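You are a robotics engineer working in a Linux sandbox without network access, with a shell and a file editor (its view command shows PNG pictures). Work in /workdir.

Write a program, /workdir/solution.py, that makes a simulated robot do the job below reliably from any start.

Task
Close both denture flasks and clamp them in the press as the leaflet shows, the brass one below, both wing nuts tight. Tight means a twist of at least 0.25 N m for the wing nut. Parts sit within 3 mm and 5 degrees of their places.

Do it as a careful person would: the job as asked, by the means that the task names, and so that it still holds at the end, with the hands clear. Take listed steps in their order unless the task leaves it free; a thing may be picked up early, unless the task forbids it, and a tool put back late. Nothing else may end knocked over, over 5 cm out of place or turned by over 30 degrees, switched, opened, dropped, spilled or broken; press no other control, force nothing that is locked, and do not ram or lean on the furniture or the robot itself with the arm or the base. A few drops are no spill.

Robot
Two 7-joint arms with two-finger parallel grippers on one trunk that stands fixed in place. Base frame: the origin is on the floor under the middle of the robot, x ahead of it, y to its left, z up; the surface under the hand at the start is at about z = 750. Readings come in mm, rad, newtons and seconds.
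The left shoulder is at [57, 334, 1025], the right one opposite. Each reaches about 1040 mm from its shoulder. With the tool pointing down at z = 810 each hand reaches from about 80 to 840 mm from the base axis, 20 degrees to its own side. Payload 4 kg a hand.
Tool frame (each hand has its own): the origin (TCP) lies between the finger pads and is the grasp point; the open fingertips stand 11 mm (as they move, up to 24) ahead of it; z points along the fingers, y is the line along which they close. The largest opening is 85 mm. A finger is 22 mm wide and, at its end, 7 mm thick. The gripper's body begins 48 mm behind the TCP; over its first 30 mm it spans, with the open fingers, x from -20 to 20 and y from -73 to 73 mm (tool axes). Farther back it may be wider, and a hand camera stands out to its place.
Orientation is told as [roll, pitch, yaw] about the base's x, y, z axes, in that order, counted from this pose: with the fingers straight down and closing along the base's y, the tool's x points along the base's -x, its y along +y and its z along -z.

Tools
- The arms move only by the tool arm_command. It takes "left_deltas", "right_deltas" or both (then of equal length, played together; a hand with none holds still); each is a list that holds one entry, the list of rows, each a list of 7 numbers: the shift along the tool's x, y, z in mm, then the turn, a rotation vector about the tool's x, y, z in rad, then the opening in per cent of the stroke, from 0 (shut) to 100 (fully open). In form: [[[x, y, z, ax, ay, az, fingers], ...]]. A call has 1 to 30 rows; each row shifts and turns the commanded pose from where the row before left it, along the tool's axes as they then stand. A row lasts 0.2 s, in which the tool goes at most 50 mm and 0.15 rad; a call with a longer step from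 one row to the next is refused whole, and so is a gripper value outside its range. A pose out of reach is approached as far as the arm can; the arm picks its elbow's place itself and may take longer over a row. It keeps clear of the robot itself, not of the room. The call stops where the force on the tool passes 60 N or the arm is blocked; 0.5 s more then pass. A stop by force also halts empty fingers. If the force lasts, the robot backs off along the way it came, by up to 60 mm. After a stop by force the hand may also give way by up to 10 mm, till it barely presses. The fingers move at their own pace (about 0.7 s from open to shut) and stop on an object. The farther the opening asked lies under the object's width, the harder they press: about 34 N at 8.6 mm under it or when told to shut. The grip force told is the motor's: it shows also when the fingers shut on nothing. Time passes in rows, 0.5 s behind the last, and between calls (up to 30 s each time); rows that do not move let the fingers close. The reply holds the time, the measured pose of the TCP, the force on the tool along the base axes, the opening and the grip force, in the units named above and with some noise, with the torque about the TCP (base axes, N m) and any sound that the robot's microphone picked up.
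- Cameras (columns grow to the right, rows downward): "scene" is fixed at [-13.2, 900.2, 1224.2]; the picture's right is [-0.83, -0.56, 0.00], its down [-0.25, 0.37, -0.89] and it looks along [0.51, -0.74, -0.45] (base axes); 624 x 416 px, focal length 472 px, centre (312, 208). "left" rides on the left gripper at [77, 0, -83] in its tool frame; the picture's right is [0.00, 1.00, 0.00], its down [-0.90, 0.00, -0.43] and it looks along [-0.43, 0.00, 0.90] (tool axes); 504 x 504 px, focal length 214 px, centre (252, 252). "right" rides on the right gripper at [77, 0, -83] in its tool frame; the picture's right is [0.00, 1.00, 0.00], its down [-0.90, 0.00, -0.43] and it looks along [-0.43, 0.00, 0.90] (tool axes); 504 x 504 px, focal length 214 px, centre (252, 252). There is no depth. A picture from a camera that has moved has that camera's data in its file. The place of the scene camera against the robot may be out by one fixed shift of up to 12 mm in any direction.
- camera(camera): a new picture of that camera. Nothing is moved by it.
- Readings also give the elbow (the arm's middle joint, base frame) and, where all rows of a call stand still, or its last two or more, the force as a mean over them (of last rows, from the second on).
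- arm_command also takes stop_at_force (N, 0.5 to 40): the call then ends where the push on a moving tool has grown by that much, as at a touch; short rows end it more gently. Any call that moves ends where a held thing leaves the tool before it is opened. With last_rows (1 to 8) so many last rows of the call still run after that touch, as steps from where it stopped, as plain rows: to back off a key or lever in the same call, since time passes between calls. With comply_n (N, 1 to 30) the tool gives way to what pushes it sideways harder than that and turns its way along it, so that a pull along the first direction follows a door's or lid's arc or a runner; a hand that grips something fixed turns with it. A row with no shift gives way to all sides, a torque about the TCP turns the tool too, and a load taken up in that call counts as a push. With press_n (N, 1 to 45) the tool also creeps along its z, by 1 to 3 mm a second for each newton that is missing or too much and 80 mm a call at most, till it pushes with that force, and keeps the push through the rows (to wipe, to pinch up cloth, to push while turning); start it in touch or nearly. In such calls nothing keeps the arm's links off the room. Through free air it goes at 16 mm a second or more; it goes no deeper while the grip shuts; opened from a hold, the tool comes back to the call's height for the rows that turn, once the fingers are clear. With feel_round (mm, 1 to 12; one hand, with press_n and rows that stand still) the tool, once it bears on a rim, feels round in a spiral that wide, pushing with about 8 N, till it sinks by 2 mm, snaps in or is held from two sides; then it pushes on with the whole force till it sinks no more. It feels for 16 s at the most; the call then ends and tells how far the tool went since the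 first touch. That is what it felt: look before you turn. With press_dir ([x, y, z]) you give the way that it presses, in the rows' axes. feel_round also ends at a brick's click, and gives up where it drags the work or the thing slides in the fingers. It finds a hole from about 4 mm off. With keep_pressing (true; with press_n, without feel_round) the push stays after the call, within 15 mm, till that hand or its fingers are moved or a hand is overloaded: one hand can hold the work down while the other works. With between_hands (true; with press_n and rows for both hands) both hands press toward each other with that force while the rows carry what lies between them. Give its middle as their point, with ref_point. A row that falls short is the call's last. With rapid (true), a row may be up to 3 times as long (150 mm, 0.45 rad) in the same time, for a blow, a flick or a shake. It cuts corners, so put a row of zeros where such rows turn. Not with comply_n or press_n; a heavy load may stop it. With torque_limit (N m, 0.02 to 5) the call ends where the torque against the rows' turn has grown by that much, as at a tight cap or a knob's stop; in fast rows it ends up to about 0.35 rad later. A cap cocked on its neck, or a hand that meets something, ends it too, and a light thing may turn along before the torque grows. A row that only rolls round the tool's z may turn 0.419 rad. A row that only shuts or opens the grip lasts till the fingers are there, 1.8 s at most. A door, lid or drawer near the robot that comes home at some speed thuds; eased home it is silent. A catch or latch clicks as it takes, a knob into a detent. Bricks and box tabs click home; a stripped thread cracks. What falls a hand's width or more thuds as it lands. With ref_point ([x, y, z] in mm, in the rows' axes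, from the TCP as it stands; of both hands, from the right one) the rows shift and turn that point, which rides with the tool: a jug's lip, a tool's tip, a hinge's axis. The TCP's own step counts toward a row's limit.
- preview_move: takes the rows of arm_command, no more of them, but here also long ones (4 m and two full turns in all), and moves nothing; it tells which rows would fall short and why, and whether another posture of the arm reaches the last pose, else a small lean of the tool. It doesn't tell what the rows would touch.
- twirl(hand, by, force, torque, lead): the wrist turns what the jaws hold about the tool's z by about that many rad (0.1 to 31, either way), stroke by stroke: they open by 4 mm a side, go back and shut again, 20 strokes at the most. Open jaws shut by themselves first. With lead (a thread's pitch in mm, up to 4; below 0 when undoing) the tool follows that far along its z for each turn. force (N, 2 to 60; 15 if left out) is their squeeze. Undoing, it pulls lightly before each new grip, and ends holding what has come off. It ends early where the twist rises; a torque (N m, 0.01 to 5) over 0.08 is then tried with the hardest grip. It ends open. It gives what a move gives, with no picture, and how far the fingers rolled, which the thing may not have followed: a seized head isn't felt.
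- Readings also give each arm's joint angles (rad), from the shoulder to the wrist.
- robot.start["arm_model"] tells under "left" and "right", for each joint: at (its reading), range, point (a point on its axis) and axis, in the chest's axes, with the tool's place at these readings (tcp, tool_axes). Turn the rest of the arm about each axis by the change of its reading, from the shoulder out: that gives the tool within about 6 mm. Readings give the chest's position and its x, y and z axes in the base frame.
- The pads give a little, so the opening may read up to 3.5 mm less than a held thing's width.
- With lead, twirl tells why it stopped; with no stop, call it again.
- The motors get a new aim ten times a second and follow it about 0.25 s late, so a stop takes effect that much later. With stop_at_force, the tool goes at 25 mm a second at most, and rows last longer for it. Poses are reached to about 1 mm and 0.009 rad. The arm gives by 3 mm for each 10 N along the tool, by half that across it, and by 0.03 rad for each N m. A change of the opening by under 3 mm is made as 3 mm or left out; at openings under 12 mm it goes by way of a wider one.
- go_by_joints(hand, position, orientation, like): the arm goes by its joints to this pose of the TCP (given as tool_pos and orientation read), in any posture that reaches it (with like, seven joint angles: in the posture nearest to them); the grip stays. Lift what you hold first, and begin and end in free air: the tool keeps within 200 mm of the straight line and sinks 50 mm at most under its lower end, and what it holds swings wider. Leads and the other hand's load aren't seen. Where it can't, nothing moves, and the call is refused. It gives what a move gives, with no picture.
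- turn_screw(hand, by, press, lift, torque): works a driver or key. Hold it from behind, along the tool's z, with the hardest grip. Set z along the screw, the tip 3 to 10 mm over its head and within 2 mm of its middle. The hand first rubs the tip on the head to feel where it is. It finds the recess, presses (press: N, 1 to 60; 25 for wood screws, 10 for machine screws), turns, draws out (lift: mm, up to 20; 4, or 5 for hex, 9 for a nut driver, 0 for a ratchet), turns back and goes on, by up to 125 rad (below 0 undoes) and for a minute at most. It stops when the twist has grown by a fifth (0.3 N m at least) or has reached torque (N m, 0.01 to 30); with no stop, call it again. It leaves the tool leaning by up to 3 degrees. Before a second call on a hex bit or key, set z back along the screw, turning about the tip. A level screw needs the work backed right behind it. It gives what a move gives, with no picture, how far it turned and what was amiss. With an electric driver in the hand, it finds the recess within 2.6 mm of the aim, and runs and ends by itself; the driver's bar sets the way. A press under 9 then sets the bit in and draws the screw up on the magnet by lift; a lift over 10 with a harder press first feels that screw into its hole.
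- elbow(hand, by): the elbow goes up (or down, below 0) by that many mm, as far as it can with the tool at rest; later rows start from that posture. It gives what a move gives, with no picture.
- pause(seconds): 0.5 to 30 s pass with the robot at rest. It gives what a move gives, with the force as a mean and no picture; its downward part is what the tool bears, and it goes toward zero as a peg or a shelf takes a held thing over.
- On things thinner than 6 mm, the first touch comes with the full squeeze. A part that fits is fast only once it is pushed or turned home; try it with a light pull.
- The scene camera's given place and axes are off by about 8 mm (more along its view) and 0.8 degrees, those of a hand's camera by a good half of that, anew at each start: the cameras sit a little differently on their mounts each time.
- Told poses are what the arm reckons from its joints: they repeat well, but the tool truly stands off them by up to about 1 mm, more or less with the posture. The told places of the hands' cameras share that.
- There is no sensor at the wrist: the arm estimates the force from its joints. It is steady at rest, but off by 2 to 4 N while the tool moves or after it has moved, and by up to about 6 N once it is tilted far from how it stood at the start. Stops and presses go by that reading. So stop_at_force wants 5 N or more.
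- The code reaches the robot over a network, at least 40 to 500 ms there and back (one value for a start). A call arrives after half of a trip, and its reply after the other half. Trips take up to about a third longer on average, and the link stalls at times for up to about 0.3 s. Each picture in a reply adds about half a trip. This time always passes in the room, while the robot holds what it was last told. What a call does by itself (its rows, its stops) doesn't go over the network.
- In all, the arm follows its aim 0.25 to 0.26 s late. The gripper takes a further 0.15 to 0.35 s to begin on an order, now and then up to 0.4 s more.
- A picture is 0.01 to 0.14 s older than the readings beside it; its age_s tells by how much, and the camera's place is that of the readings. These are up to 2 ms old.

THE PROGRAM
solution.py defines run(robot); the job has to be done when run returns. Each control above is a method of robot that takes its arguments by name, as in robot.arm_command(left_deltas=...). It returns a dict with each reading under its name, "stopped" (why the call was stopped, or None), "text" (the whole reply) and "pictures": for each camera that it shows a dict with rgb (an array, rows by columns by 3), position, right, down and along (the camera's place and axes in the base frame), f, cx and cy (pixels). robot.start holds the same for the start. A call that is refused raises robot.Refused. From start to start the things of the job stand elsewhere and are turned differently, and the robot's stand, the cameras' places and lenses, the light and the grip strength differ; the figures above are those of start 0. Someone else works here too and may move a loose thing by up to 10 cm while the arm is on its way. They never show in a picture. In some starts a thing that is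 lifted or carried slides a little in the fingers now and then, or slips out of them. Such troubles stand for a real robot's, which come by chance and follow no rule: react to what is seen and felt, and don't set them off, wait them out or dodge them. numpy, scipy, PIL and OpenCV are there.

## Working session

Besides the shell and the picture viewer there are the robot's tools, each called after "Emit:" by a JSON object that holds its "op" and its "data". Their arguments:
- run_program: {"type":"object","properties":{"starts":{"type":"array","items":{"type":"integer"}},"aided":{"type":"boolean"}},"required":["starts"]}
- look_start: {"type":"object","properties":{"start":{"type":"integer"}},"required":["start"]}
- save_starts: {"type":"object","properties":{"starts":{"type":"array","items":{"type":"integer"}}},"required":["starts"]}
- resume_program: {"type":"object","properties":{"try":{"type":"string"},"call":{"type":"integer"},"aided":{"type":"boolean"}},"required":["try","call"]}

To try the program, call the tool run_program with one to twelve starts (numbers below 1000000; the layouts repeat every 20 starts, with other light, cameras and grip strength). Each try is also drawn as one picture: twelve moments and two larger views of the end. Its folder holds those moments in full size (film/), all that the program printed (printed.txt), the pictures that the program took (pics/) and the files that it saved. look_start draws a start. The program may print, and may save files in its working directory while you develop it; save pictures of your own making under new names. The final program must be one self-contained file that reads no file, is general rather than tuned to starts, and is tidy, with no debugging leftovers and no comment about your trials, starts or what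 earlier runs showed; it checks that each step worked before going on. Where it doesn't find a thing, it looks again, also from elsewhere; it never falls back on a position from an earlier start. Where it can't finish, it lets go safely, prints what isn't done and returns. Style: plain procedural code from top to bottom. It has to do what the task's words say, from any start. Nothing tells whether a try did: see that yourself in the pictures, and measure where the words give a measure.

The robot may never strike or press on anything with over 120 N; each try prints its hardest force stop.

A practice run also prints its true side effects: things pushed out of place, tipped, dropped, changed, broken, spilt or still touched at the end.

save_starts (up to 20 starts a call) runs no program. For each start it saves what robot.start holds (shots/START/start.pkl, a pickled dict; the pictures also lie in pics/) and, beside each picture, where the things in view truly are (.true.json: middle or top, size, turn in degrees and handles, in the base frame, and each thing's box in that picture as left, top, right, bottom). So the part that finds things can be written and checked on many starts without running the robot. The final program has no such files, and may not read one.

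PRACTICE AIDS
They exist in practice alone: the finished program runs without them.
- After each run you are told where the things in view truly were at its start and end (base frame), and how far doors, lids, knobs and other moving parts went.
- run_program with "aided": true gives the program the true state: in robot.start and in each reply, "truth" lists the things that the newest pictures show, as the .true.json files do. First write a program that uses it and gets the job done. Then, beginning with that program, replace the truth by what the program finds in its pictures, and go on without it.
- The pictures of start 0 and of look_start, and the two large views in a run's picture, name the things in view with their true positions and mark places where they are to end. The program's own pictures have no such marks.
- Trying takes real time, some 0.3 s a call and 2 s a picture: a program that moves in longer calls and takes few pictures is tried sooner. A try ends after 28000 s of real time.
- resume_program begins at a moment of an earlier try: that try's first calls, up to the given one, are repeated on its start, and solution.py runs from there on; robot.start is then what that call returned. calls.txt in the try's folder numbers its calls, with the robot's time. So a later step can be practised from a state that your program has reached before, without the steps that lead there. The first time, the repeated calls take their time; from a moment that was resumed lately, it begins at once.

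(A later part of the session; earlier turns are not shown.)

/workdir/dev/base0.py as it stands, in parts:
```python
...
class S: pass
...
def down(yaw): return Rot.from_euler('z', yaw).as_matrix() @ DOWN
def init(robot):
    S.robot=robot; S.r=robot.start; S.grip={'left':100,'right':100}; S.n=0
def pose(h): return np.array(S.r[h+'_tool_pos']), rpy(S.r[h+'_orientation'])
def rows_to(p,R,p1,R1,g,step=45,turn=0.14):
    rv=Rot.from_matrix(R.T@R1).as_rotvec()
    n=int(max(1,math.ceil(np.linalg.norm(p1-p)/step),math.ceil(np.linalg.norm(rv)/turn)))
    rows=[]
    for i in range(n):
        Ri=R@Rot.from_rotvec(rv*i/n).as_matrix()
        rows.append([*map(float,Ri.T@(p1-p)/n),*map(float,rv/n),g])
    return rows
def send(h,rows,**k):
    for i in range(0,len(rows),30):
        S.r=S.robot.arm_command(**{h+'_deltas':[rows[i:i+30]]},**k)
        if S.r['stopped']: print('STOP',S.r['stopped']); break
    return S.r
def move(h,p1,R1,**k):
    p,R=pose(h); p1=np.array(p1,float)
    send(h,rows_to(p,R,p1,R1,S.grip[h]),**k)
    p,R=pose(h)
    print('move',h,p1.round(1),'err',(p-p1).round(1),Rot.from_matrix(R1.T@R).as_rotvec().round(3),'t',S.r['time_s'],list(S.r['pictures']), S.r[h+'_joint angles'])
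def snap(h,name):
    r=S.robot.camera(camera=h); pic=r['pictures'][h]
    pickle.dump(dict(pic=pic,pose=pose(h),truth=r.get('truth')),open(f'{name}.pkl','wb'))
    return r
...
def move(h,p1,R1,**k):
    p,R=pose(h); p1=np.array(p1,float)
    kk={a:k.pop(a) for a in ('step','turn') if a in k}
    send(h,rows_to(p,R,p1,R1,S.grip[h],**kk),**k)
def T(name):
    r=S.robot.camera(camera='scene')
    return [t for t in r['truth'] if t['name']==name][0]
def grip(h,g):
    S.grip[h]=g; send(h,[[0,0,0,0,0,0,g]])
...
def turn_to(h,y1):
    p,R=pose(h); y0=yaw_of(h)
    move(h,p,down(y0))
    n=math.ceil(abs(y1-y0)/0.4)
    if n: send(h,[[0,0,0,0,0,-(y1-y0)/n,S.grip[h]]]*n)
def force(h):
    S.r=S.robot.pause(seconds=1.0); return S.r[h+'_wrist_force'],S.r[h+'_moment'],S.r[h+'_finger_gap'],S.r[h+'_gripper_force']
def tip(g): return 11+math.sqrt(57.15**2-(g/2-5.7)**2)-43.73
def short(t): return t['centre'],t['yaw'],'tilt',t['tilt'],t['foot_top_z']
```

Emit:
{"op": "run_program", "data": {"starts": [1,2,3,4,5,6,7,8]}}

```text
start 1: the program ran to its end; ended at 7 s after 4 calls; force stops 0; side effects: none; picture: runs/008_start1/film.png
truly, at the start (base frame, mm): flask press middle [516.0, 96.0, 843.0], turned -85.0 degrees; brass flask bottom middle [314.0, 481.0, 778.0], turned 165.0 degrees; brass flask ring middle [522.0, 508.0, 775.0], turned 38.0 degrees; brass flask lid middle [528.0, 271.0, 766.0], turned 90.0 degrees; alloy flask bottom middle [307.0, -132.0, 778.0], turned -170.0 degrees; alloy flask ring middle [521.0, -155.0, 775.0], turned -156.0 degrees; alloy flask lid middle [503.0, -335.0, 766.0], turned -66.0 degrees; pressure bar middle [330.0, -341.0, 766.0], turned -108.0 degrees; press spring middle [408.0, 229.0, 760.0], turned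 175.0 degrees; press spring middle [348.0, 58.0, 761.0], turned -125.0 degrees; wing nut middle [362.0, 352.0, 771.0], turned -170.0 degrees; wing nut middle [327.0, 213.0, 763.0], turned -58.0 degrees; right flask board middle [458.0, -196.0, 758.0], turned -87.0 degrees; flask press leaflet middle [757.0, 139.0, 883.0], turned -88.0 degrees; left flask board middle [455.0, 390.0, 760.0], turned -90.0 degrees
truly, at the end (base frame, mm): flask press middle [516.0, 96.0, 843.0], turned -85.0 degrees; brass flask bottom middle [314.0, 481.0, 778.0], turned 165.0 degrees; brass flask ring middle [522.0, 508.0, 775.0], turned 38.0 degrees; brass flask lid middle [528.0, 271.0, 766.0], turned 90.0 degrees; alloy flask bottom middle [307.0, -132.0, 778.0], turned -170.0 degrees; alloy flask ring middle [521.0, -155.0, 775.0], turned -156.0 degrees; alloy flask lid middle [503.0, -335.0, 766.0], turned -66.0 degrees; pressure bar middle [330.0, -341.0, 766.0], turned -108.0 degrees; press spring middle [408.0, 229.0, 760.0], turned 175.0 degrees; press spring middle [348.0, 58.0, 761.0], turned -125.0 degrees; wing nut middle [362.0, 352.0, 771.0], turned -170.0 degrees; wing nut middle [327.0, 213.0, 763.0], turned -58.0 degrees; right flask board middle [458.0, -196.0, 758.0], turned -87.0 degrees; flask press leaflet middle [757.0, 139.0, 883.0], turned -88.0 degrees; left flask board middle [455.0, 390.0, 760.0], turned -90.0 degrees
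28.6 25.6 6.6

start 2: the program ran to its end; ended at 6 s after 4 calls; force stops 0; side effects: none; picture: runs/008_start2/film.png
truly, at the start (base frame, mm): flask press middle [588.0, 64.0, 843.0], turned -99.0 degrees; brass flask bottom middle [332.0, 472.0, 778.0], turned -167.0 degrees; brass flask ring middle [571.0, 419.0, 775.0], turned -94.0 degrees; brass flask lid middle [570.0, 278.0, 766.0], turned -94.0 degrees; alloy flask bottom middle [381.0, -170.0, 778.0], turned 58.0 degrees; alloy flask ring middle [571.0, -119.0, 775.0], turned -34.0 degrees; alloy flask lid middle [586.0, -288.0, 766.0], turned 175.0 degrees; pressure bar middle [389.0, -338.0, 767.0], turned 81.0 degrees; press spring middle [746.0, 407.0, 761.0], turned 39.0 degrees; press spring middle [579.0, 182.0, 760.0], turned 170.0 degrees; wing nut middle [445.0, 121.0, 763.0], turned 85.0 degrees; wing nut middle [445.0, 31.0, 763.0], turned 112.0 degrees; left flask board middle [482.0, 355.0, 760.0], turned -94.0 degrees; right flask board middle [505.0, -210.0, 758.0], turned -90.0 degrees; flask press leaflet middle [834.0, 95.0, 883.0], turned -79.0 degrees
truly, at the end (base frame, mm): flask press middle [588.0, 64.0, 843.0], turned -99.0 degrees; brass flask bottom middle [332.0, 472.0, 778.0], turned -167.0 degrees; brass flask ring middle [571.0, 419.0, 775.0], turned -94.0 degrees; brass flask lid middle [570.0, 278.0, 766.0], turned -94.0 degrees; alloy flask bottom middle [381.0, -170.0, 778.0], turned 58.0 degrees; alloy flask ring middle [571.0, -119.0, 775.0], turned -34.0 degrees; alloy flask lid middle [586.0, -288.0, 766.0], turned 175.0 degrees; pressure bar middle [389.0, -338.0, 767.0], turned 81.0 degrees; press spring middle [746.0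, 407.0, 761.0], turned 39.0 degrees; press spring middle [579.0, 182.0, 760.0], turned 170.0 degrees; wing nut middle [445.0, 121.0, 763.0], turned 85.0 degrees; wing nut middle [445.0, 31.0, 763.0], turned 112.0 degrees; left flask board middle [482.0, 355.0, 760.0], turned -94.0 degrees; right flask board middle [505.0, -210.0, 758.0], turned -90.0 degrees; flask press leaflet middle [834.0, 95.0, 883.0], turned -79.0 degrees
20.0 20.4 6.3

start 3: the program ran to its end; ended at 7 s after 4 calls; force stops 0; side effects: none; picture: runs/008_start3/film.png
truly, at the start (base frame, mm): flask press middle [443.0, 113.0, 843.0], turned -91.0 degrees; brass flask bottom middle [277.0, 523.0, 778.0], turned 38.0 degrees; brass flask ring middle [589.0, 470.0, 772.0], turned -22.0 degrees; brass flask lid middle [499.0, 320.0, 766.0], turned -90.0 degrees; alloy flask bottom middle [297.0, -65.0, 778.0], turned 15.0 degrees; alloy flask ring middle [472.0, -113.0, 775.0], turned 105.0 degrees; alloy flask lid middle [539.0, -292.0, 765.0], turned -60.0 degrees; pressure bar middle [399.0, -291.0, 763.0], turned 93.0 degrees; press spring middle [332.0, 216.0, 761.0], turned -87.0 degrees; press spring middle [320.0, 53.0, 761.0], turned 10.0 degrees; wing nut middle [332.0, 162.0, 763.0], turned 101.0 degrees; wing nut middle [422.0, 583.0, 763.0], turned -84.0 degrees; left flask board middle [405.0, 390.0, 760.0], turned -90.0 degrees; right flask board middle [400.0, -145.0, 758.0], turned -91.0 degrees; flask press leaflet middle [729.0, 132.0, 883.0], turned -92.0 degrees
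truly, at the end (base frame, mm): flask press middle [443.0, 113.0, 843.0], turned -91.0 degrees; brass flask bottom middle [277.0, 523.0, 778.0], turned 38.0 degrees; brass flask ring middle [589.0, 470.0, 772.0], turned -22.0 degrees; brass flask lid middle [499.0, 320.0, 766.0], turned -90.0 degrees; alloy flask bottom middle [297.0, -65.0, 778.0], turned 15.0 degrees; alloy flask ring middle [472.0, -113.0, 775.0], turned 105.0 degrees; alloy flask lid middle [539.0, -292.0, 765.0], turned -60.0 degrees; pressure bar middle [399.0, -291.0, 763.0], turned 93.0 degrees; press spring middle [332.0, 216.0, 761.0], turned -87.0 degrees; press spring middle [320.0, 53.0, 761.0], turned 10.0 degrees; wing nut middle [332.0, 162.0, 763.0], turned 101.0 degrees; wing nut middle [422.0, 583.0, 763.0], turned -84.0 degrees; left flask board middle [405.0, 390.0, 760.0], turned -90.0 degrees; right flask board middle [400.0, -145.0, 758.0], turned -91.0 degrees; flask press leaflet middle [729.0, 132.0, 883.0], turned -92.0 degrees
32.6 30.2 7.0

start 4: the program ran to its end; ended at 7 s after 4 calls; force stops 0; side effects: none; picture: runs/008_start4/film.png
truly, at the start (base frame, mm): flask press middle [464.0, 102.0, 843.0], turned -97.0 degrees; brass flask bottom middle [281.0, 246.0, 778.0], turned -109.0 degrees; brass flask ring middle [579.0, 486.0, 774.0], turned -102.0 degrees; brass flask lid middle [472.0, 292.0, 766.0], turned 0.0 degrees; alloy flask bottom middle [299.0, 12.0, 775.0], turned 90.0 degrees; alloy flask ring middle [532.0, -115.0, 775.0], turned 3.0 degrees; alloy flask lid middle [519.0, -290.0, 766.0], turned 76.0 degrees; pressure bar middle [328.0, -224.0, 770.0], turned 123.0 degrees; press spring middle [479.0, 420.0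, 769.0], turned 132.0 degrees; press spring middle [571.0, 134.0, 761.0], turned -133.0 degrees; wing nut middle [248.0, 91.0, 763.0], turned -157.0 degrees; wing nut middle [350.0, 560.0, 763.0], turned -159.0 degrees; right flask board middle [400.0, -167.0, 758.0], turned -94.0 degrees; left flask board middle [405.0, 390.0, 760.0], turned -90.0 degrees; flask press leaflet middle [711.0, 147.0, 883.0], turned -89.0 degrees
truly, at the end (base frame, mm): flask press middle [464.0, 102.0, 843.0], turned -97.0 degrees; brass flask bottom middle [281.0, 246.0, 778.0], turned -109.0 degrees; brass flask ring middle [579.0, 486.0, 774.0], turned -102.0 degrees; brass flask lid middle [472.0, 292.0, 766.0], turned 0.0 degrees; alloy flask bottom middle [299.0, 12.0, 775.0], turned 90.0 degrees; alloy flask ring middle [532.0, -115.0, 775.0], turned 3.0 degrees; alloy flask lid middle [519.0, -290.0, 766.0], turned 76.0 degrees; pressure bar middle [328.0, -224.0, 770.0], turned 123.0 degrees; press spring middle [479.0, 420.0, 769.0], turned 132.0 degrees; press spring middle [571.0, 134.0, 761.0], turned -133.0 degrees; wing nut middle [248.0, 91.0, 763.0], turned -157.0 degrees; wing nut middle [350.0, 560.0, 763.0], turned -159.0 degrees; right flask board middle [400.0, -167.0, 758.0], turned -94.0 degrees; left flask board middle [405.0, 390.0, 760.0], turned -90.0 degrees; flask press leaflet middle [711.0, 147.0, 883.0], turned -89.0 degrees
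21.9 16.7 6.7

start 5: the program ran to its end; ended at 8 s after 4 calls; force stops 0; side effects: none; picture: runs/008_start5/film.png
truly, at the start (base frame, mm): flask press middle [633.0, 61.0, 843.0], turned -102.0 degrees; brass flask bottom middle [485.0, 443.0, 778.0], turned 36.0 degrees; brass flask ring middle [668.0, 506.0, 772.0], turned 70.0 degrees; brass flask lid middle [617.0, 235.0, 766.0], turned 82.0 degrees; alloy flask bottom middle [457.0, -180.0, 778.0], turned -85.0 degrees; alloy flask ring middle [610.0, -157.0, 775.0], turned -104.0 degrees; alloy flask lid middle [653.0, -353.0, 766.0], turned 109.0 degrees; pressure bar middle [472.0, -347.0, 768.0], turned -108.0 degrees; press spring middle [682.0, 370.0, 769.0], turned 104.0 degrees; press spring middle [359.0, 309.0, 761.0], turned -149.0 degrees; wing nut middle [501.0, 66.0, 763.0], turned 147.0 degrees; wing nut middle [411.0, 232.0, 771.0], turned -130.0 degrees; right flask board middle [547.0, -243.0, 758.0], turned -85.0 degrees; left flask board middle [556.0, 344.0, 760.0], turned -93.0 degrees
truly, at the end (base frame, mm): flask press middle [633.0, 61.0, 843.0], turned -102.0 degrees; brass flask bottom middle [485.0, 443.0, 778.0], turned 36.0 degrees; brass flask ring middle [668.0, 506.0, 772.0], turned 70.0 degrees; brass flask lid middle [617.0, 235.0, 766.0], turned 82.0 degrees; alloy flask bottom middle [457.0, -180.0, 778.0], turned -85.0 degrees; alloy flask ring middle [610.0, -157.0, 775.0], turned -104.0 degrees; alloy flask lid middle [653.0, -353.0, 766.0], turned 109.0 degrees; pressure bar middle [472.0, -347.0, 768.0], turned -108.0 degrees; press spring middle [682.0, 370.0, 769.0], turned 104.0 degrees; press spring middle [359.0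, 309.0, 761.0], turned -149.0 degrees; wing nut middle [501.0, 66.0, 763.0], turned 147.0 degrees; wing nut middle [411.0, 232.0, 771.0], turned -130.0 degrees; right flask board middle [547.0, -243.0, 758.0], turned -85.0 degrees; left flask board middle [556.0, 344.0, 760.0], turned -93.0 degrees
25.2 22.1 7.7

start 6: the program ran to its end; ended at 7 s after 4 calls; force stops 0; side effects: none; picture: runs/008_start6/film.png
truly, at the start (base frame, mm): flask press middle [582.0, 105.0, 843.0], turned -97.0 degrees; brass flask bottom middle [342.0, 421.0, 778.0], turned -17.0 degrees; brass flask ring middle [599.0, 493.0, 775.0], turned -172.0 degrees; brass flask lid middle [580.0, 309.0, 766.0], turned 144.0 degrees; alloy flask bottom middle [388.0, -60.0, 778.0], turned -47.0 degrees; alloy flask ring middle [613.0, -83.0, 775.0], turned 75.0 degrees; alloy flask lid middle [651.0, -298.0, 766.0], turned 158.0 degrees; pressure bar middle [370.0, -229.0, 764.0], turned 92.0 degrees; press spring middle [354.0, 192.0, 761.0], turned -159.0 degrees; press spring middle [469.0, 109.0, 761.0], turned -1.0 degrees; wing nut middle [333.0, 66.0, 763.0], turned -72.0 degrees; wing nut middle [340.0, 289.0, 771.0], turned 162.0 degrees; left flask board middle [480.0, 396.0, 760.0], turned -93.0 degrees; right flask board middle [505.0, -171.0, 758.0], turned -89.0 degrees; flask press leaflet middle [822.0, 99.0, 883.0], turned -84.0 degrees
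truly, at the end (base frame, mm): flask press middle [582.0, 105.0, 843.0], turned -97.0 degrees; brass flask bottom middle [342.0, 421.0, 778.0], turned -17.0 degrees; brass flask ring middle [599.0, 493.0, 775.0], turned -172.0 degrees; brass flask lid middle [580.0, 309.0, 766.0], turned 144.0 degrees; alloy flask bottom middle [388.0, -60.0, 778.0], turned -47.0 degrees; alloy flask ring middle [613.0, -83.0, 775.0], turned 75.0 degrees; alloy flask lid middle [651.0, -298.0, 766.0], turned 158.0 degrees; pressure bar middle [370.0, -229.0, 764.0], turned 92.0 degrees; press spring middle [354.0, 192.0, 761.0], turned -159.0 degrees; press spring middle [469.0, 109.0, 761.0], turned -1.0 degrees; wing nut middle [333.0, 66.0, 763.0], turned -72.0 degrees; wing nut middle [340.0, 289.0, 771.0], turned 162.0 degrees; left flask board middle [480.0, 396.0, 760.0], turned -93.0 degrees; right flask board middle [505.0, -171.0, 758.0], turned -89.0 degrees; flask press leaflet middle [822.0, 99.0, 883.0], turned -84.0 degrees
31.7 31.5 6.6

start 7: the program ran to its end; ended at 7 s after 4 calls; force stops 0; side effects: none; picture: runs/008_start7/film.png
truly, at the start (base frame, mm): flask press middle [475.0, 129.0, 843.0], turned -79.0 degrees; brass flask bottom middle [349.0, 593.0, 775.0], turned 102.0 degrees; brass flask ring middle [534.0, 544.0, 775.0], turned 102.0 degrees; brass flask lid middle [522.0, 361.0, 766.0], turned 143.0 degrees; alloy flask bottom middle [317.0, -318.0, 778.0], turned 100.0 degrees; alloy flask ring middle [541.0, -114.0, 775.0], turned -90.0 degrees; alloy flask lid middle [556.0, -317.0, 766.0], turned -132.0 degrees; pressure bar middle [430.0, -310.0, 767.0], turned 98.0 degrees; press spring middle [337.0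, 460.0, 769.0], turned -76.0 degrees; press spring middle [352.0, 79.0, 761.0], turned 61.0 degrees; wing nut middle [326.0, 153.0, 763.0], turned -130.0 degrees; wing nut middle [347.0, 295.0, 771.0], turned 65.0 degrees; left flask board middle [465.0, 429.0, 760.0], turned -91.0 degrees; right flask board middle [457.0, -184.0, 758.0], turned -90.0 degrees; flask press leaflet middle [785.0, 105.0, 883.0], turned -92.0 degrees
truly, at the end (base frame, mm): flask press middle [475.0, 129.0, 843.0], turned -79.0 degrees; brass flask bottom middle [349.0, 593.0, 775.0], turned 102.0 degrees; brass flask ring middle [534.0, 544.0, 775.0], turned 102.0 degrees; brass flask lid middle [522.0, 361.0, 766.0], turned 143.0 degrees; alloy flask bottom middle [317.0, -318.0, 778.0], turned 100.0 degrees; alloy flask ring middle [541.0, -114.0, 775.0], turned -90.0 degrees; alloy flask lid middle [556.0, -317.0, 766.0], turned -132.0 degrees; pressure bar middle [430.0, -310.0, 767.0], turned 98.0 degrees; press spring middle [337.0, 460.0, 769.0], turned -76.0 degrees; press spring middle [352.0, 79.0, 761.0], turned 61.0 degrees; wing nut middle [326.0, 153.0, 763.0], turned -130.0 degrees; wing nut middle [347.0, 295.0, 771.0], turned 65.0 degrees; left flask board middle [465.0, 429.0, 760.0], turned -91.0 degrees; right flask board middle [457.0, -184.0, 758.0], turned -90.0 degrees; flask press leaflet middle [785.0, 105.0, 883.0], turned -92.0 degrees
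15.6 14.8 7.1

start 8: the program ran to its end; ended at 8 s after 4 calls; force stops 0; side effects: none; picture: runs/008_start8/film.png
truly, at the start (base frame, mm): flask press middle [495.0, 111.0, 843.0], turned -88.0 degrees; brass flask bottom middle [346.0, 448.0, 778.0], turned 72.0 degrees; brass flask ring middle [499.0, 411.0, 775.0], turned 85.0 degrees; brass flask lid middle [487.0, 273.0, 766.0], turned -69.0 degrees; alloy flask bottom middle [297.0, -89.0, 778.0], turned 76.0 degrees; alloy flask ring middle [506.0, -147.0, 775.0], turned -89.0 degrees; alloy flask lid middle [566.0, -296.0, 764.0], turned 114.0 degrees; pressure bar middle [405.0, -294.0, 765.0], turned -79.0 degrees; press spring middle [391.0, 599.0, 761.0], turned -145.0 degrees; press spring middle [329.0, 276.0, 769.0], turned 150.0 degrees; wing nut middle [243.0, 131.0, 763.0], turned -74.0 degrees; wing nut middle [302.0, 329.0, 771.0], turned -136.0 degrees; right flask board middle [419.0, -144.0, 758.0], turned -89.0 degrees; left flask board middle [405.0, 390.0, 760.0], turned -90.0 degrees; flask press leaflet middle [744.0, 110.0, 883.0], turned -93.0 degrees
truly, at the end (base frame, mm): flask press middle [495.0, 111.0, 843.0], turned -88.0 degrees; brass flask bottom middle [346.0, 448.0, 778.0], turned 72.0 degrees; brass flask ring middle [499.0, 411.0, 775.0], turned 85.0 degrees; brass flask lid middle [487.0, 273.0, 766.0], turned -69.0 degrees; alloy flask bottom middle [297.0, -89.0, 778.0], turned 76.0 degrees; alloy flask ring middle [506.0, -147.0, 775.0], turned -89.0 degrees; alloy flask lid middle [566.0, -296.0, 764.0], turned 114.0 degrees; pressure bar middle [405.0, -294.0, 765.0], turned -79.0 degrees; press spring middle [391.0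, 599.0, 761.0], turned -145.0 degrees; press spring middle [329.0, 276.0, 769.0], turned 150.0 degrees; wing nut middle [243.0, 131.0, 763.0], turned -74.0 degrees; wing nut middle [302.0, 329.0, 771.0], turned -136.0 degrees; right flask board middle [419.0, -144.0, 758.0], turned -89.0 degrees; left flask board middle [405.0, 390.0, 760.0], turned -90.0 degrees; flask press leaflet middle [744.0, 110.0, 883.0], turned -93.0 degrees
22.7 22.2 7.6
```

```bash
cd /workdir
cat dev/base0.py > solution.py; cat >> solution.py <<'E'
def path(h,poses,**k):
    p,R=pose(h); rows=[]
    for p1,R1 in poses:
        rows+=rows_to(p,R,p1,R1,S.grip[h]); p,R=p1,R1
    send(h,rows,**k)
def run(robot):
    init(robot)
    h='left'
    move('right',[400,-300,1100],down(0))
    # friction on a post
    t=T('flask press'); a=math.radians(t['yaw']); q=np.array(t['centre'][:2])-64*np.array([math.cos(a),math.sin(a)])
    turn_to(h,math.pi); S.grip[h]=40
    move(h,[*q,1020],down(math.pi));move(h,[*q,915],down(math.pi)); grip(h,0); print(force(h))
    send(h,[[0,0,2,0,0,0,0]]*8); print(force(h))
    grip(h,50); move(h,[*q,1020],down(math.pi))
    # ring pinch
    n='brass flask ring'; t=T(n); c=np.array(t['centre']); 
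    for tag,off,r,gap,op in (('ear',0,50,24,45),('wall',0.55,41,7,25)):
        a=math.radians(t['yaw']+90)+off; u=np.array([math.cos(a),math.sin(a),0])
        yaw=(a+math.pi/2)%math.pi
        turn_to(h,yaw); S.grip[h]=op; R=down(yaw)
        p=np.array([c[0],c[1],758+4+tip(gap)])+u*r
        move(h,p+[0,0,70],R);move(h,p,R);f0=force(h); grip(h,0); f1=force(h)
        move(h,p+[0,0,40],R,step=8); f2=force(h); print(tag,f0,f1,f2,short(T(n)))
        move(h,p+[0,0,140],R); move(h,p+[0,0,40],R);print(short(T(n))); snap(h,'ring'+tag)
        move(h,p+[0,0,1],R,step=8,stop_at_force=12); grip(h,op); move(h,p+[0,0,120],R)
    # lid
    n='brass flask lid'; t=T(n); c=np.array(t['centre']); a=math.radians(t['yaw']+90)
    if math.cos(a)>0: a+=math.pi
    u=np.array([math.cos(a),math.sin(a),0]); yaw=(a+math.pi+1)%(2*math.pi)-1
    turn_to(h,yaw); R=down(yaw); S.grip[h]=40
    p=np.array([c[0],c[1],758.4+tip(18)])-55.5*u
    move(h,p+[0,0,70],R);move(h,p+[0,0,5],R);move(h,p,R);move(h,p,R); print(pose(h)[0]-p); grip(h,0)
    toe=np.array([c[0],c[1],758])+62*u
    ax=np.cross(u,[0,0,-1.0])
    def at(th,dz=0):
        Q=Rot.from_rotvec(ax*math.radians(th)).as_matrix(); return toe+Q@(p-toe)+[0,0,dz],Q@R
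    path(h,[at(x) for x in range(4,69,4)]); print(force(h),short(T(n))); snap(h,'lid1')
    move(h,*at(68,40),step=10); print(force(h),short(T(n))); snap(h,'lid2')
    move(h,*at(68,150)); move(h,*at(68,40)); print(force(h),short(T(n))); snap(h,'lid3')
    for th in (60,52,44,36):
        move(h,*at(th,40)); print(th,short(T(n)))
    snap(h,'lid4')
E
```

```text
(no output)
```

Emit:
{"op": "run_program", "data": {"starts": [7], "aided": true}}

```text
start 7: the program ran to its end; ended at 92 s after 77 calls; force stops 0; side effects: flasks brass lid is still touched; picture: runs/009_start7/film.png
truly, at the start (base frame, mm): flask press middle [475.0, 129.0, 843.0], turned -79.0 degrees; brass flask bottom middle [349.0, 593.0, 775.0], turned 102.0 degrees; brass flask ring middle [534.0, 544.0, 775.0], turned 102.0 degrees; brass flask lid middle [522.0, 361.0, 766.0], turned 143.0 degrees; alloy flask bottom middle [317.0, -318.0, 778.0], turned 100.0 degrees; alloy flask ring middle [541.0, -114.0, 775.0], turned -90.0 degrees; alloy flask lid middle [556.0, -317.0, 766.0], turned -132.0 degrees; pressure bar middle [430.0, -310.0, 767.0], turned 98.0 degrees; press spring middle [337.0, 460.0, 769.0], turned -76.0 degrees; press spring middle [352.0, 79.0, 761.0], turned 61.0 degrees; wing nut middle [326.0, 153.0, 763.0], turned -130.0 degrees; wing nut middle [347.0, 295.0, 771.0], turned 65.0 degrees; left flask board middle [465.0, 429.0, 760.0], turned -91.0 degrees; right flask board middle [457.0, -184.0, 758.0], turned -90.0 degrees; flask press leaflet middle [785.0, 105.0, 883.0], turned -92.0 degrees
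truly, at the end (base frame, mm): flask press middle [475.0, 129.0, 843.0], turned -79.0 degrees; brass flask bottom middle [349.0, 594.0, 775.0], turned 102.0 degrees; brass flask ring middle [533.0, 547.0, 775.0], turned 104.0 degrees; brass flask lid middle [519.0, 358.0, 824.0], turned 143.0 degrees; alloy flask bottom middle [317.0, -318.0, 778.0], turned 100.0 degrees; alloy flask ring middle [541.0, -114.0, 775.0], turned -90.0 degrees; alloy flask lid middle [556.0, -317.0, 766.0], turned -132.0 degrees; pressure bar middle [430.0, -310.0, 767.0], turned 98.0 degrees; press spring middle [337.0, 460.0, 769.0], turned -76.0 degrees; press spring middle [352.0, 79.0, 761.0], turned 61.0 degrees; wing nut middle [326.0, 153.0, 763.0], turned -130.0 degrees; wing nut middle [347.0, 295.0, 771.0], turned 65.0 degrees; left flask board middle [465.0, 429.0, 760.0], turned -91.0 degrees; flask press leaflet middle [785.0, 105.0, 883.0], turned -92.0 degrees; right flask board middle [457.0, -184.0, 758.0], turned -90.0 degrees
([0.4, 1.4, -2.1], [0.68, 0.17, 0.23], 9.5, 19.1)
([-1.4, 3.4, 9.6], [0.58, -0.13, 0.09], 9.9, 20.3)
ear ([2.3, -0.8, 0.0], [0.29, 0.4, 0.16], 38.8, 0.1) ([0.7, -0.3, 1.4], [0.2, 0.18, -0.04], 24.1, 19.7) ([-2.0, 0.7, -5.4], [-0.02, -0.08, -0.12], 24.1, 19.3) ([534.0, 544.0, 814.0], 102.0, 'tilt', 1, [796.0, 832.0])
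([534.0, 545.0, 814.0], 102.0, 'tilt', 0, [796.0, 831.0])
wall ([0.5, -1.2, -0.5], [0.18, 0.12, -0.03], 21.8, 0.3) ([1.3, -2.2, -0.5], [0.33, 0.25, 0.11], 5.1, 18.6) ([1.7, -2.0, -5.1], [0.57, 0.4, -0.16], 5.1, 18.9) ([533.0, 545.0, 814.0], 104.0, 'tilt', 1, [796.0, 832.0])
([534.0, 545.0, 815.0], 104.0, 'tilt', 1, [797.0, 833.0])
[ 0.09926622  0.67572919 -0.22464486]
([-0.4, -0.7, -1.2], [0.34, -0.04, -0.06], 18.0, 19.4) ([492.0, 324.0, 818.0], 143.0, 'tilt', 66, [758.0, 878.0])
([-1.0, -0.7, -4.6], [0.52, -0.06, -0.35], 18.0, 19.7) ([492.0, 323.0, 858.0], 143.0, 'tilt', 66, [798.0, 918.0])
([-0.5, 0.3, -4.7], [0.31, -0.15, -0.21], 18.0, 20.4) ([493.0, 323.0, 858.0], 143.0, 'tilt', 66, [798.0, 919.0])
60 ([500.0, 332.0, 853.0], 143.0, 'tilt', 62, [794.0, 912.0])
52 ([507.0, 342.0, 845.0], 143.0, 'tilt', 61, [787.0, 903.0])
44 ([513.0, 350.0, 835.0], 143.0, 'tilt', 59, [778.0, 892.0])
36 ([519.0, 357.0, 825.0], 143.0, 'tilt', 56, [769.0, 881.0])
```

```bash
cd /workdir
cat >> dev/base0.py <<'E'
def path(h,poses,**k):
    p,R=pose(h); rows=[]
    for p1,R1 in poses:
        rows+=rows_to(p,R,p1,R1,S.grip[h]); p,R=p1,R1
    send(h,rows,**k)
E
cat dev/base0.py > solution.py; cat >> solution.py <<'E'
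def trial(h,name,r,side,gap,opening,clear=0.5,tag='',turn=0.0,shut=0,flip=False):
    t=T(name); c=np.array(t['centre']); a=math.radians(t['yaw']+90)+turn
    yaw=(a+math.pi+0.3)%(2*math.pi)-0.3
    u=np.array([math.cos(a),math.sin(a),0]); v=np.array([-u[1],u[0],0])
    turn_to(h,yaw)
    S.grip[h]=opening
    R=down(yaw)
    tipm=np.array([c[0],c[1],t['foot_top_z'][0]+clear])-r*u+side*v
    p=tipm-R[:,2]*tip(gap)
    move(h,p+[0,0,70],R)
    move(h,p+[0,0,10],R); move(h,p,R); move(h,p,R); e=pose(h)[0]-p
    grip(h,shut); f1=force(h)
    move(h,p+[0,0,30],R,step=8); 
    t1=T(name)
    move(h,p+[0,0,70],R,step=20);move(h,p+[0,0,30],R,step=20); t2=T(name); f2=force(h)
    print(tag,'e',e.round(1),'gap/F',f1[2:],f2[2:],'tilt',t1['tilt'],t2['tilt'],t2['foot_top_z'],'yaw',t['yaw'],t2['yaw'],np.array(t2['centre'])-c)
    move(h,p+[0,0,1.5],R,step=8,stop_at_force=12); grip(h,opening); move(h,p+[0,0,90],R)
def send(h,rows,**k):
    for i in range(0,len(rows),30):
        S.r=S.robot.arm_command(**{h+'_deltas':[rows[i:i+30]]},**k)
        if S.r['stopped']: break
def run(robot):
    init(robot)
    h='left'
    move('right',[400,-300,1100],down(0))
    n='brass flask bottom'
    t=T(n); c=np.array(t['centre']); a=math.radians(t['yaw']+90); u=np.array([math.cos(a),math.sin(a),0])
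    turn_to(h,a-math.pi); R=down(a-math.pi); S.grip[h]=45
    p=np.array([c[0],c[1],785])-55.5*u
    move(h,p+[0,0,100],R);move(h,p,R);grip(h,0);move(h,p+[0,0,6],R);move(h,p+[30,-75,6],R,step=5);move(h,p+[30,-75,2],R);grip(h,45);move(h,p+[30,-75,100],R)
    print(short(T(n)))
    for turn,r in ((0.8,0),(0.7,0),(0.6,0),(0.9,0),(0.8,5),(0.8,-5),(-0.8,0),(-0.7,0)):
        trial(h,n,r,0,59,90,clear=25,tag=f't{turn} r{r}',turn=turn)
E
```

```text
(no output)
```

Emit:
{"op": "run_program", "data": {"starts": [7], "aided": true}}

```text
start 7: the program ran to its end; ended at 187 s after 157 calls; force stops 0; side effects: none; picture: runs/010_start7/film.png
truly, at the start (base frame, mm): flask press middle [475.0, 129.0, 843.0], turned -79.0 degrees; brass flask bottom middle [349.0, 593.0, 775.0], turned 102.0 degrees; brass flask ring middle [534.0, 544.0, 775.0], turned 102.0 degrees; brass flask lid middle [522.0, 361.0, 766.0], turned 143.0 degrees; alloy flask bottom middle [317.0, -318.0, 778.0], turned 100.0 degrees; alloy flask ring middle [541.0, -114.0, 775.0], turned -90.0 degrees; alloy flask lid middle [556.0, -317.0, 766.0], turned -132.0 degrees; pressure bar middle [430.0, -310.0, 767.0], turned 98.0 degrees; press spring middle [337.0, 460.0, 769.0], turned -76.0 degrees; press spring middle [352.0, 79.0, 761.0], turned 61.0 degrees; wing nut middle [326.0, 153.0, 763.0], turned -130.0 degrees; wing nut middle [347.0, 295.0, 771.0], turned 65.0 degrees; left flask board middle [465.0, 429.0, 760.0], turned -91.0 degrees; right flask board middle [457.0, -184.0, 758.0], turned -90.0 degrees; flask press leaflet middle [785.0, 105.0, 883.0], turned -92.0 degrees
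truly, at the end (base frame, mm): flask press middle [475.0, 129.0, 843.0], turned -79.0 degrees; brass flask bottom middle [334.0, 640.0, 770.0], turned 135.0 degrees; brass flask ring middle [534.0, 543.0, 775.0], turned 102.0 degrees; brass flask lid middle [523.0, 360.0, 766.0], turned 143.0 degrees; alloy flask bottom middle [317.0, -318.0, 778.0], turned 100.0 degrees; alloy flask ring middle [541.0, -114.0, 775.0], turned -90.0 degrees; alloy flask lid middle [556.0, -317.0, 766.0], turned -132.0 degrees; pressure bar middle [430.0, -310.0, 767.0], turned 98.0 degrees; press spring middle [337.0, 459.0, 769.0], turned -75.0 degrees; press spring middle [352.0, 79.0, 761.0], turned 61.0 degrees; wing nut middle [326.0, 153.0, 763.0], turned -130.0 degrees; wing nut middle [347.0, 294.0, 771.0], turned 65.0 degrees; left flask board middle [465.0, 429.0, 760.0], turned -91.0 degrees; right flask board middle [457.0, -184.0, 758.0], turned -90.0 degrees; steel tray middle [670.0, 860.0, 761.0], turned -90.0 degrees
([366.0, 619.0, 770.0], 96.0, 'tilt', 0, [750.0, 791.0])
t0.8 r0 e [0.2 1.1 0.5] gap/F (59.8, 19.8) (59.5, 19.7) tilt 16 18 [754.0, 838.0] yaw 96.0 97.0 [ 4.  0. 26.]
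t0.7 r0 e [-0.6 -0.2  0.3] gap/F (60.5, 20.2) (60.5, 19.8) tilt 3 4 [773.0, 824.0] yaw 96.0 95.0 [ 3. -2. 28.]
t0.6 r0 e [ 0.1  0.2 -0.2] gap/F (60.5, 19.2) (60.5, 19.7) tilt 6 6 [769.0, 826.0] yaw 95.0 95.0 [ 3. -3. 28.]
t0.9 r0 e [0.7 0.2 0.1] gap/F (59.8, 19.7) (59.5, 19.4) tilt 19 20 [751.0, 840.0] yaw 95.0 95.0 [ 4.  1. 25.]
t0.8 r5 e [0.3 0.1 0.8] gap/F (59.8, 19.6) (59.5, 19.5) tilt 12 12 [762.0, 833.0] yaw 106.0 107.0 [ 3. -1. 27.]
t0.8 r-5 e [ 0.2 -0.1  0.1] gap/F (14.3, 19.9) (13.3, 19.7) tilt 8 8 [761.0, 818.0] yaw 107.0 129.0 [-18.   3.  19.]
t-0.8 r0 e [-0.4  0.4  0.2] gap/F (59.8, 19.8) (59.5, 19.7) tilt 17 17 [755.0, 837.0] yaw 133.0 132.0 [ 3.  3. 26.]
t-0.7 r0 e [-0.4  0.3  0.4] gap/F (60.5, 20.2) (60.5, 19.9) tilt 0 0 [777.0, 818.0] yaw 133.0 134.0 [-1.  4. 28.]
```

```bash
cd /workdir
cat dev/base0.py > solution.py; cat >> solution.py <<'E'
np.set_printoptions(precision=2,suppress=True,linewidth=200)
def run(robot):
    init(robot)
    h='left'
    turn_to(h,2.5); R=down(2.5); p=np.array([400,300,900.])
    def rep(tag):
        q,Q=pose(h); print(tag,q-p,1000*Rot.from_matrix(Q@R.T).as_rotvec(),S.r[h+'_wrist_force'],S.r['time_s'])
    move(h,p,R); rep('move')
    for i in range(2): S.r=robot.pause(seconds=0.5); rep('pause')
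    for i in range(2): send(h,[[0,0,0,0,0,0,100]]); rep('zero')
    for i in range(5): move(h,p,R); rep('corr')
    for i in range(6): send(h,[[0.3,0,0,0,0,0,100]]); rep('x.3')
    for i in range(3): send(h,[[-0.6,0,0,0,0,0,100]]); rep('x-.6')
    for i in range(4): send(h,[[0,0,2,0,0,0,100]]); rep('z2')
    send(h,[[0,0,2,0,0,0,100]]*8,stop_at_force=6); rep('z16')
    send(h,[[0,0,-24,0,0,0,100]]); rep('z-24')
    for i in range(3):
        move(h,p+[50*i,100,50],down(1.0+i)); move(h,p,R); rep('back')
        r=robot.camera(camera=h); c=r['pictures'][h]; q,Q=pose(h)
        print(Q.T@(c['position']-q),1000*Q.T@c['along'],1000*Q.T@c['right'])
    print(robot.preview_move(left_deltas=[[[600,0,0,0,0,0,100]]]))
E
```

```text
(no output)
```

Emit:
{"op": "run_program", "data": {"starts": [7]}}

```text
start 7: the program ran to its end; ended at 41 s after 37 calls; force stops 0; side effects: none; picture: runs/011_start7/film.png
truly, at the start (base frame, mm): flask press middle [475.0, 129.0, 843.0], turned -79.0 degrees; brass flask bottom middle [349.0, 593.0, 775.0], turned 102.0 degrees; brass flask ring middle [534.0, 544.0, 775.0], turned 102.0 degrees; brass flask lid middle [522.0, 361.0, 766.0], turned 143.0 degrees; alloy flask bottom middle [317.0, -318.0, 778.0], turned 100.0 degrees; alloy flask ring middle [541.0, -114.0, 775.0], turned -90.0 degrees; alloy flask lid middle [556.0, -317.0, 766.0], turned -132.0 degrees; pressure bar middle [430.0, -310.0, 767.0], turned 98.0 degrees; press spring middle [337.0, 460.0, 769.0], turned -76.0 degrees; press spring middle [352.0, 79.0, 761.0], turned 61.0 degrees; wing nut middle [326.0, 153.0, 763.0], turned -130.0 degrees; wing nut middle [347.0, 295.0, 771.0], turned 65.0 degrees; left flask board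 middle [465.0, 429.0, 760.0], turned -91.0 degrees; right flask board middle [457.0, -184.0, 758.0], turned -90.0 degrees; flask press leaflet middle [785.0, 105.0, 883.0], turned -92.0 degrees
truly, at the end (base frame, mm): flask press middle [475.0, 129.0, 843.0], turned -79.0 degrees; brass flask bottom middle [349.0, 593.0, 775.0], turned 102.0 degrees; brass flask ring middle [534.0, 544.0, 775.0], turned 102.0 degrees; brass flask lid middle [522.0, 361.0, 766.0], turned 143.0 degrees; alloy flask bottom middle [317.0, -318.0, 778.0], turned 100.0 degrees; alloy flask ring middle [541.0, -114.0, 775.0], turned -90.0 degrees; alloy flask lid middle [556.0, -317.0, 766.0], turned -132.0 degrees; pressure bar middle [430.0, -310.0, 767.0], turned 98.0 degrees; press spring middle [337.0, 460.0, 769.0], turned -76.0 degrees; press spring middle [352.0, 79.0, 761.0], turned 61.0 degrees; wing nut middle [326.0, 153.0, 763.0], turned -130.0 degrees; wing nut middle [347.0, 295.0, 771.0], turned 65.0 degrees; left flask board middle [465.0, 429.0, 760.0], turned -91.0 degrees; right flask board middle [457.0, -184.0, 758.0], turned -90.0 degrees; flask press leaflet middle [785.0, 105.0, 883.0], turned -92.0 degrees
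move [ 0.3 -0.5 -0.2] [5.18 3.62 4.99] [-0.8, -1.4, -0.3] 6.8
pause [ 0.3 -0.5 -0.2] [2.38 3.21 6.  ] [-0.8, -1.3, 0.3] 7.9
pause [ 0.3 -0.5 -0.2] [2.38 3.21 6.  ] [-0.8, -1.3, 0.2] 9.1
zero [ 0.3 -0.5 -0.2] [2.38 3.21 6.  ] [-0.8, -1.3, 0.2] 9.9
zero [ 0.3 -0.5 -0.2] [2.38 3.21 6.  ] [-0.8, -1.3, 0.2] 10.7
corr [ 0.3 -0.4 -0.2] [-4.6 -2.8 -2. ] [-0.6, -0.8, 0.6] 11.5
corr [-0.3  0.5 -0.2] [ 1.8  2.4 -3. ] [-0.1, -1.9, -1.5] 12.4
corr [ 0.3 -0.4  0.3] [ 6.81 -2.57  3.99] [0.8, -1.4, -1.1] 13.2
corr [0.5 0.1 0.6] [-7.   -1.03  3.99] [0.9, -1.6, -1.9] 14.0
corr [-1.1  0.1 -0.4] [-1.39  4.8  -5.99] [0.0, -2.9, -1.2] 14.8
x.3 [-1.   0.2 -0.4] [-1.4   4.8  -3.99] [0.0, -2.9, -1.2] 15.7
x.3 [-0.5 -0.6 -0.6] [-1.4   4.8  -3.99] [-0.9, -3.4, 0.4] 16.5
x.3 [-0.5 -0.5 -0.7] [-1.4   4.8  -3.99] [-0.9, -3.4, 0.4] 17.3
x.3 [ 0.5  0.  -0.4] [-1.4   4.8  -3.99] [-0.5, -1.2, 0.1] 18.1
x.3 [ 1.  -1.  -0.5] [-1.4   4.8  -3.99] [-0.3, -0.6, 1.0] 19.0
x.3 [ 0.9 -1.  -0.6] [-1.4   4.8  -3.99] [-0.3, -0.6, 0.9] 19.8
x-.6 [ 1.  -1.  -0.6] [-1.4   4.8  -3.99] [-0.4, -0.6, 0.9] 20.6
x-.6 [ 0.1  0.1 -0.7] [-1.4   4.8  -3.99] [0.7, -0.6, 0.0] 21.4
x-.6 [-0.4  0.  -0.3] [ 0.2  3.6 -4. ] [-0.2, 0.2, -0.3] 22.3
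z2 [-0.5 -0.3 -2.8] [-1.39  4.8  -5.99] [-0.7, -0.6, 0.8] 23.1
z2 [-0.3 -0.1 -4.8] [-1.4   4.8  -3.99] [-1.9, 0.7, -0.6] 23.9
z2 [-0.5 -0.1 -6.8] [-1.4   4.8  -3.99] [-0.8, -1.0, -1.8] 24.7
z2 [-0.4  0.2 -8.9] [-0.2   6.4  -3.99] [1.5, -1.6, 0.8] 25.6
z16 [ -0.5   0.2 -25. ] [ 4.4 -0.8 -4. ] [-1.1, -2.2, 1.4] 27.8
z-24 [-1.  -0.1 -0.2] [ 4. -3. -4.] [0.2, -0.3, 0.9] 28.6
back [ 0.1  0.3 -0.2] [ 3.79  8.41 -0.99] [-0.9, -0.5, -1.0] 34.3
[ 75.96   0.2  -84.39] [-428.83   -0.12  903.4 ] [ -0.63 999.9   -0.19]
back [-0.2  0.3 -0.9] [ 9.39  4.21 -1.02] [0.4, -1.4, -1.0] 37.3
[ 76.1    0.13 -84.49] [-428.24    0.64  903.7 ] [ -1.01 999.99  -1.19]
back [-0.5 -0.9 -0.5] [11.21 -8.38 -1.  ] [-0.7, -2.8, -1.0] 40.4
[ 76.46  -0.83 -83.9 ] [-430.07    4.31  902.83] [   1.95 1000.03   -3.8 ]
{'stopped': None, 'text': 'left hand would fall short: row 1 (row 1: joint 4 at its end (1 is at the shoulder); short by 201.0 mm and 0.0 rad; no clear posture reaches the last pose from here)', 'left hand would fall short': 'row 1 (row 1: joint 4 at its end (1 is at the shoulder); short by 201.0 mm and 0.0 rad; no clear posture reaches the last pose from here)', 'pictures': {}}
```

```bash
cd /workdir; head -8 runs/011_start7/printed.txt | cut -c1-200
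```

```text
move [ 0.3 -0.5 -0.2] [5.18 3.62 4.99] [-0.8, -1.4, -0.3] 6.8
pause [ 0.3 -0.5 -0.2] [2.38 3.21 6.  ] [-0.8, -1.3, 0.3] 7.9
pause [ 0.3 -0.5 -0.2] [2.38 3.21 6.  ] [-0.8, -1.3, 0.2] 9.1
zero [ 0.3 -0.5 -0.2] [2.38 3.21 6.  ] [-0.8, -1.3, 0.2] 9.9
zero [ 0.3 -0.5 -0.2] [2.38 3.21 6.  ] [-0.8, -1.3, 0.2] 10.7
corr [ 0.3 -0.4 -0.2] [-4.6 -2.8 -2. ] [-0.6, -0.8, 0.6] 11.5
corr [-0.3  0.5 -0.2] [ 1.8  2.4 -3. ] [-0.1, -1.9, -1.5] 12.4
corr [ 0.3 -0.4  0.3] [ 6.81 -2.57  3.99] [0.8, -1.4, -1.1] 13.2
```

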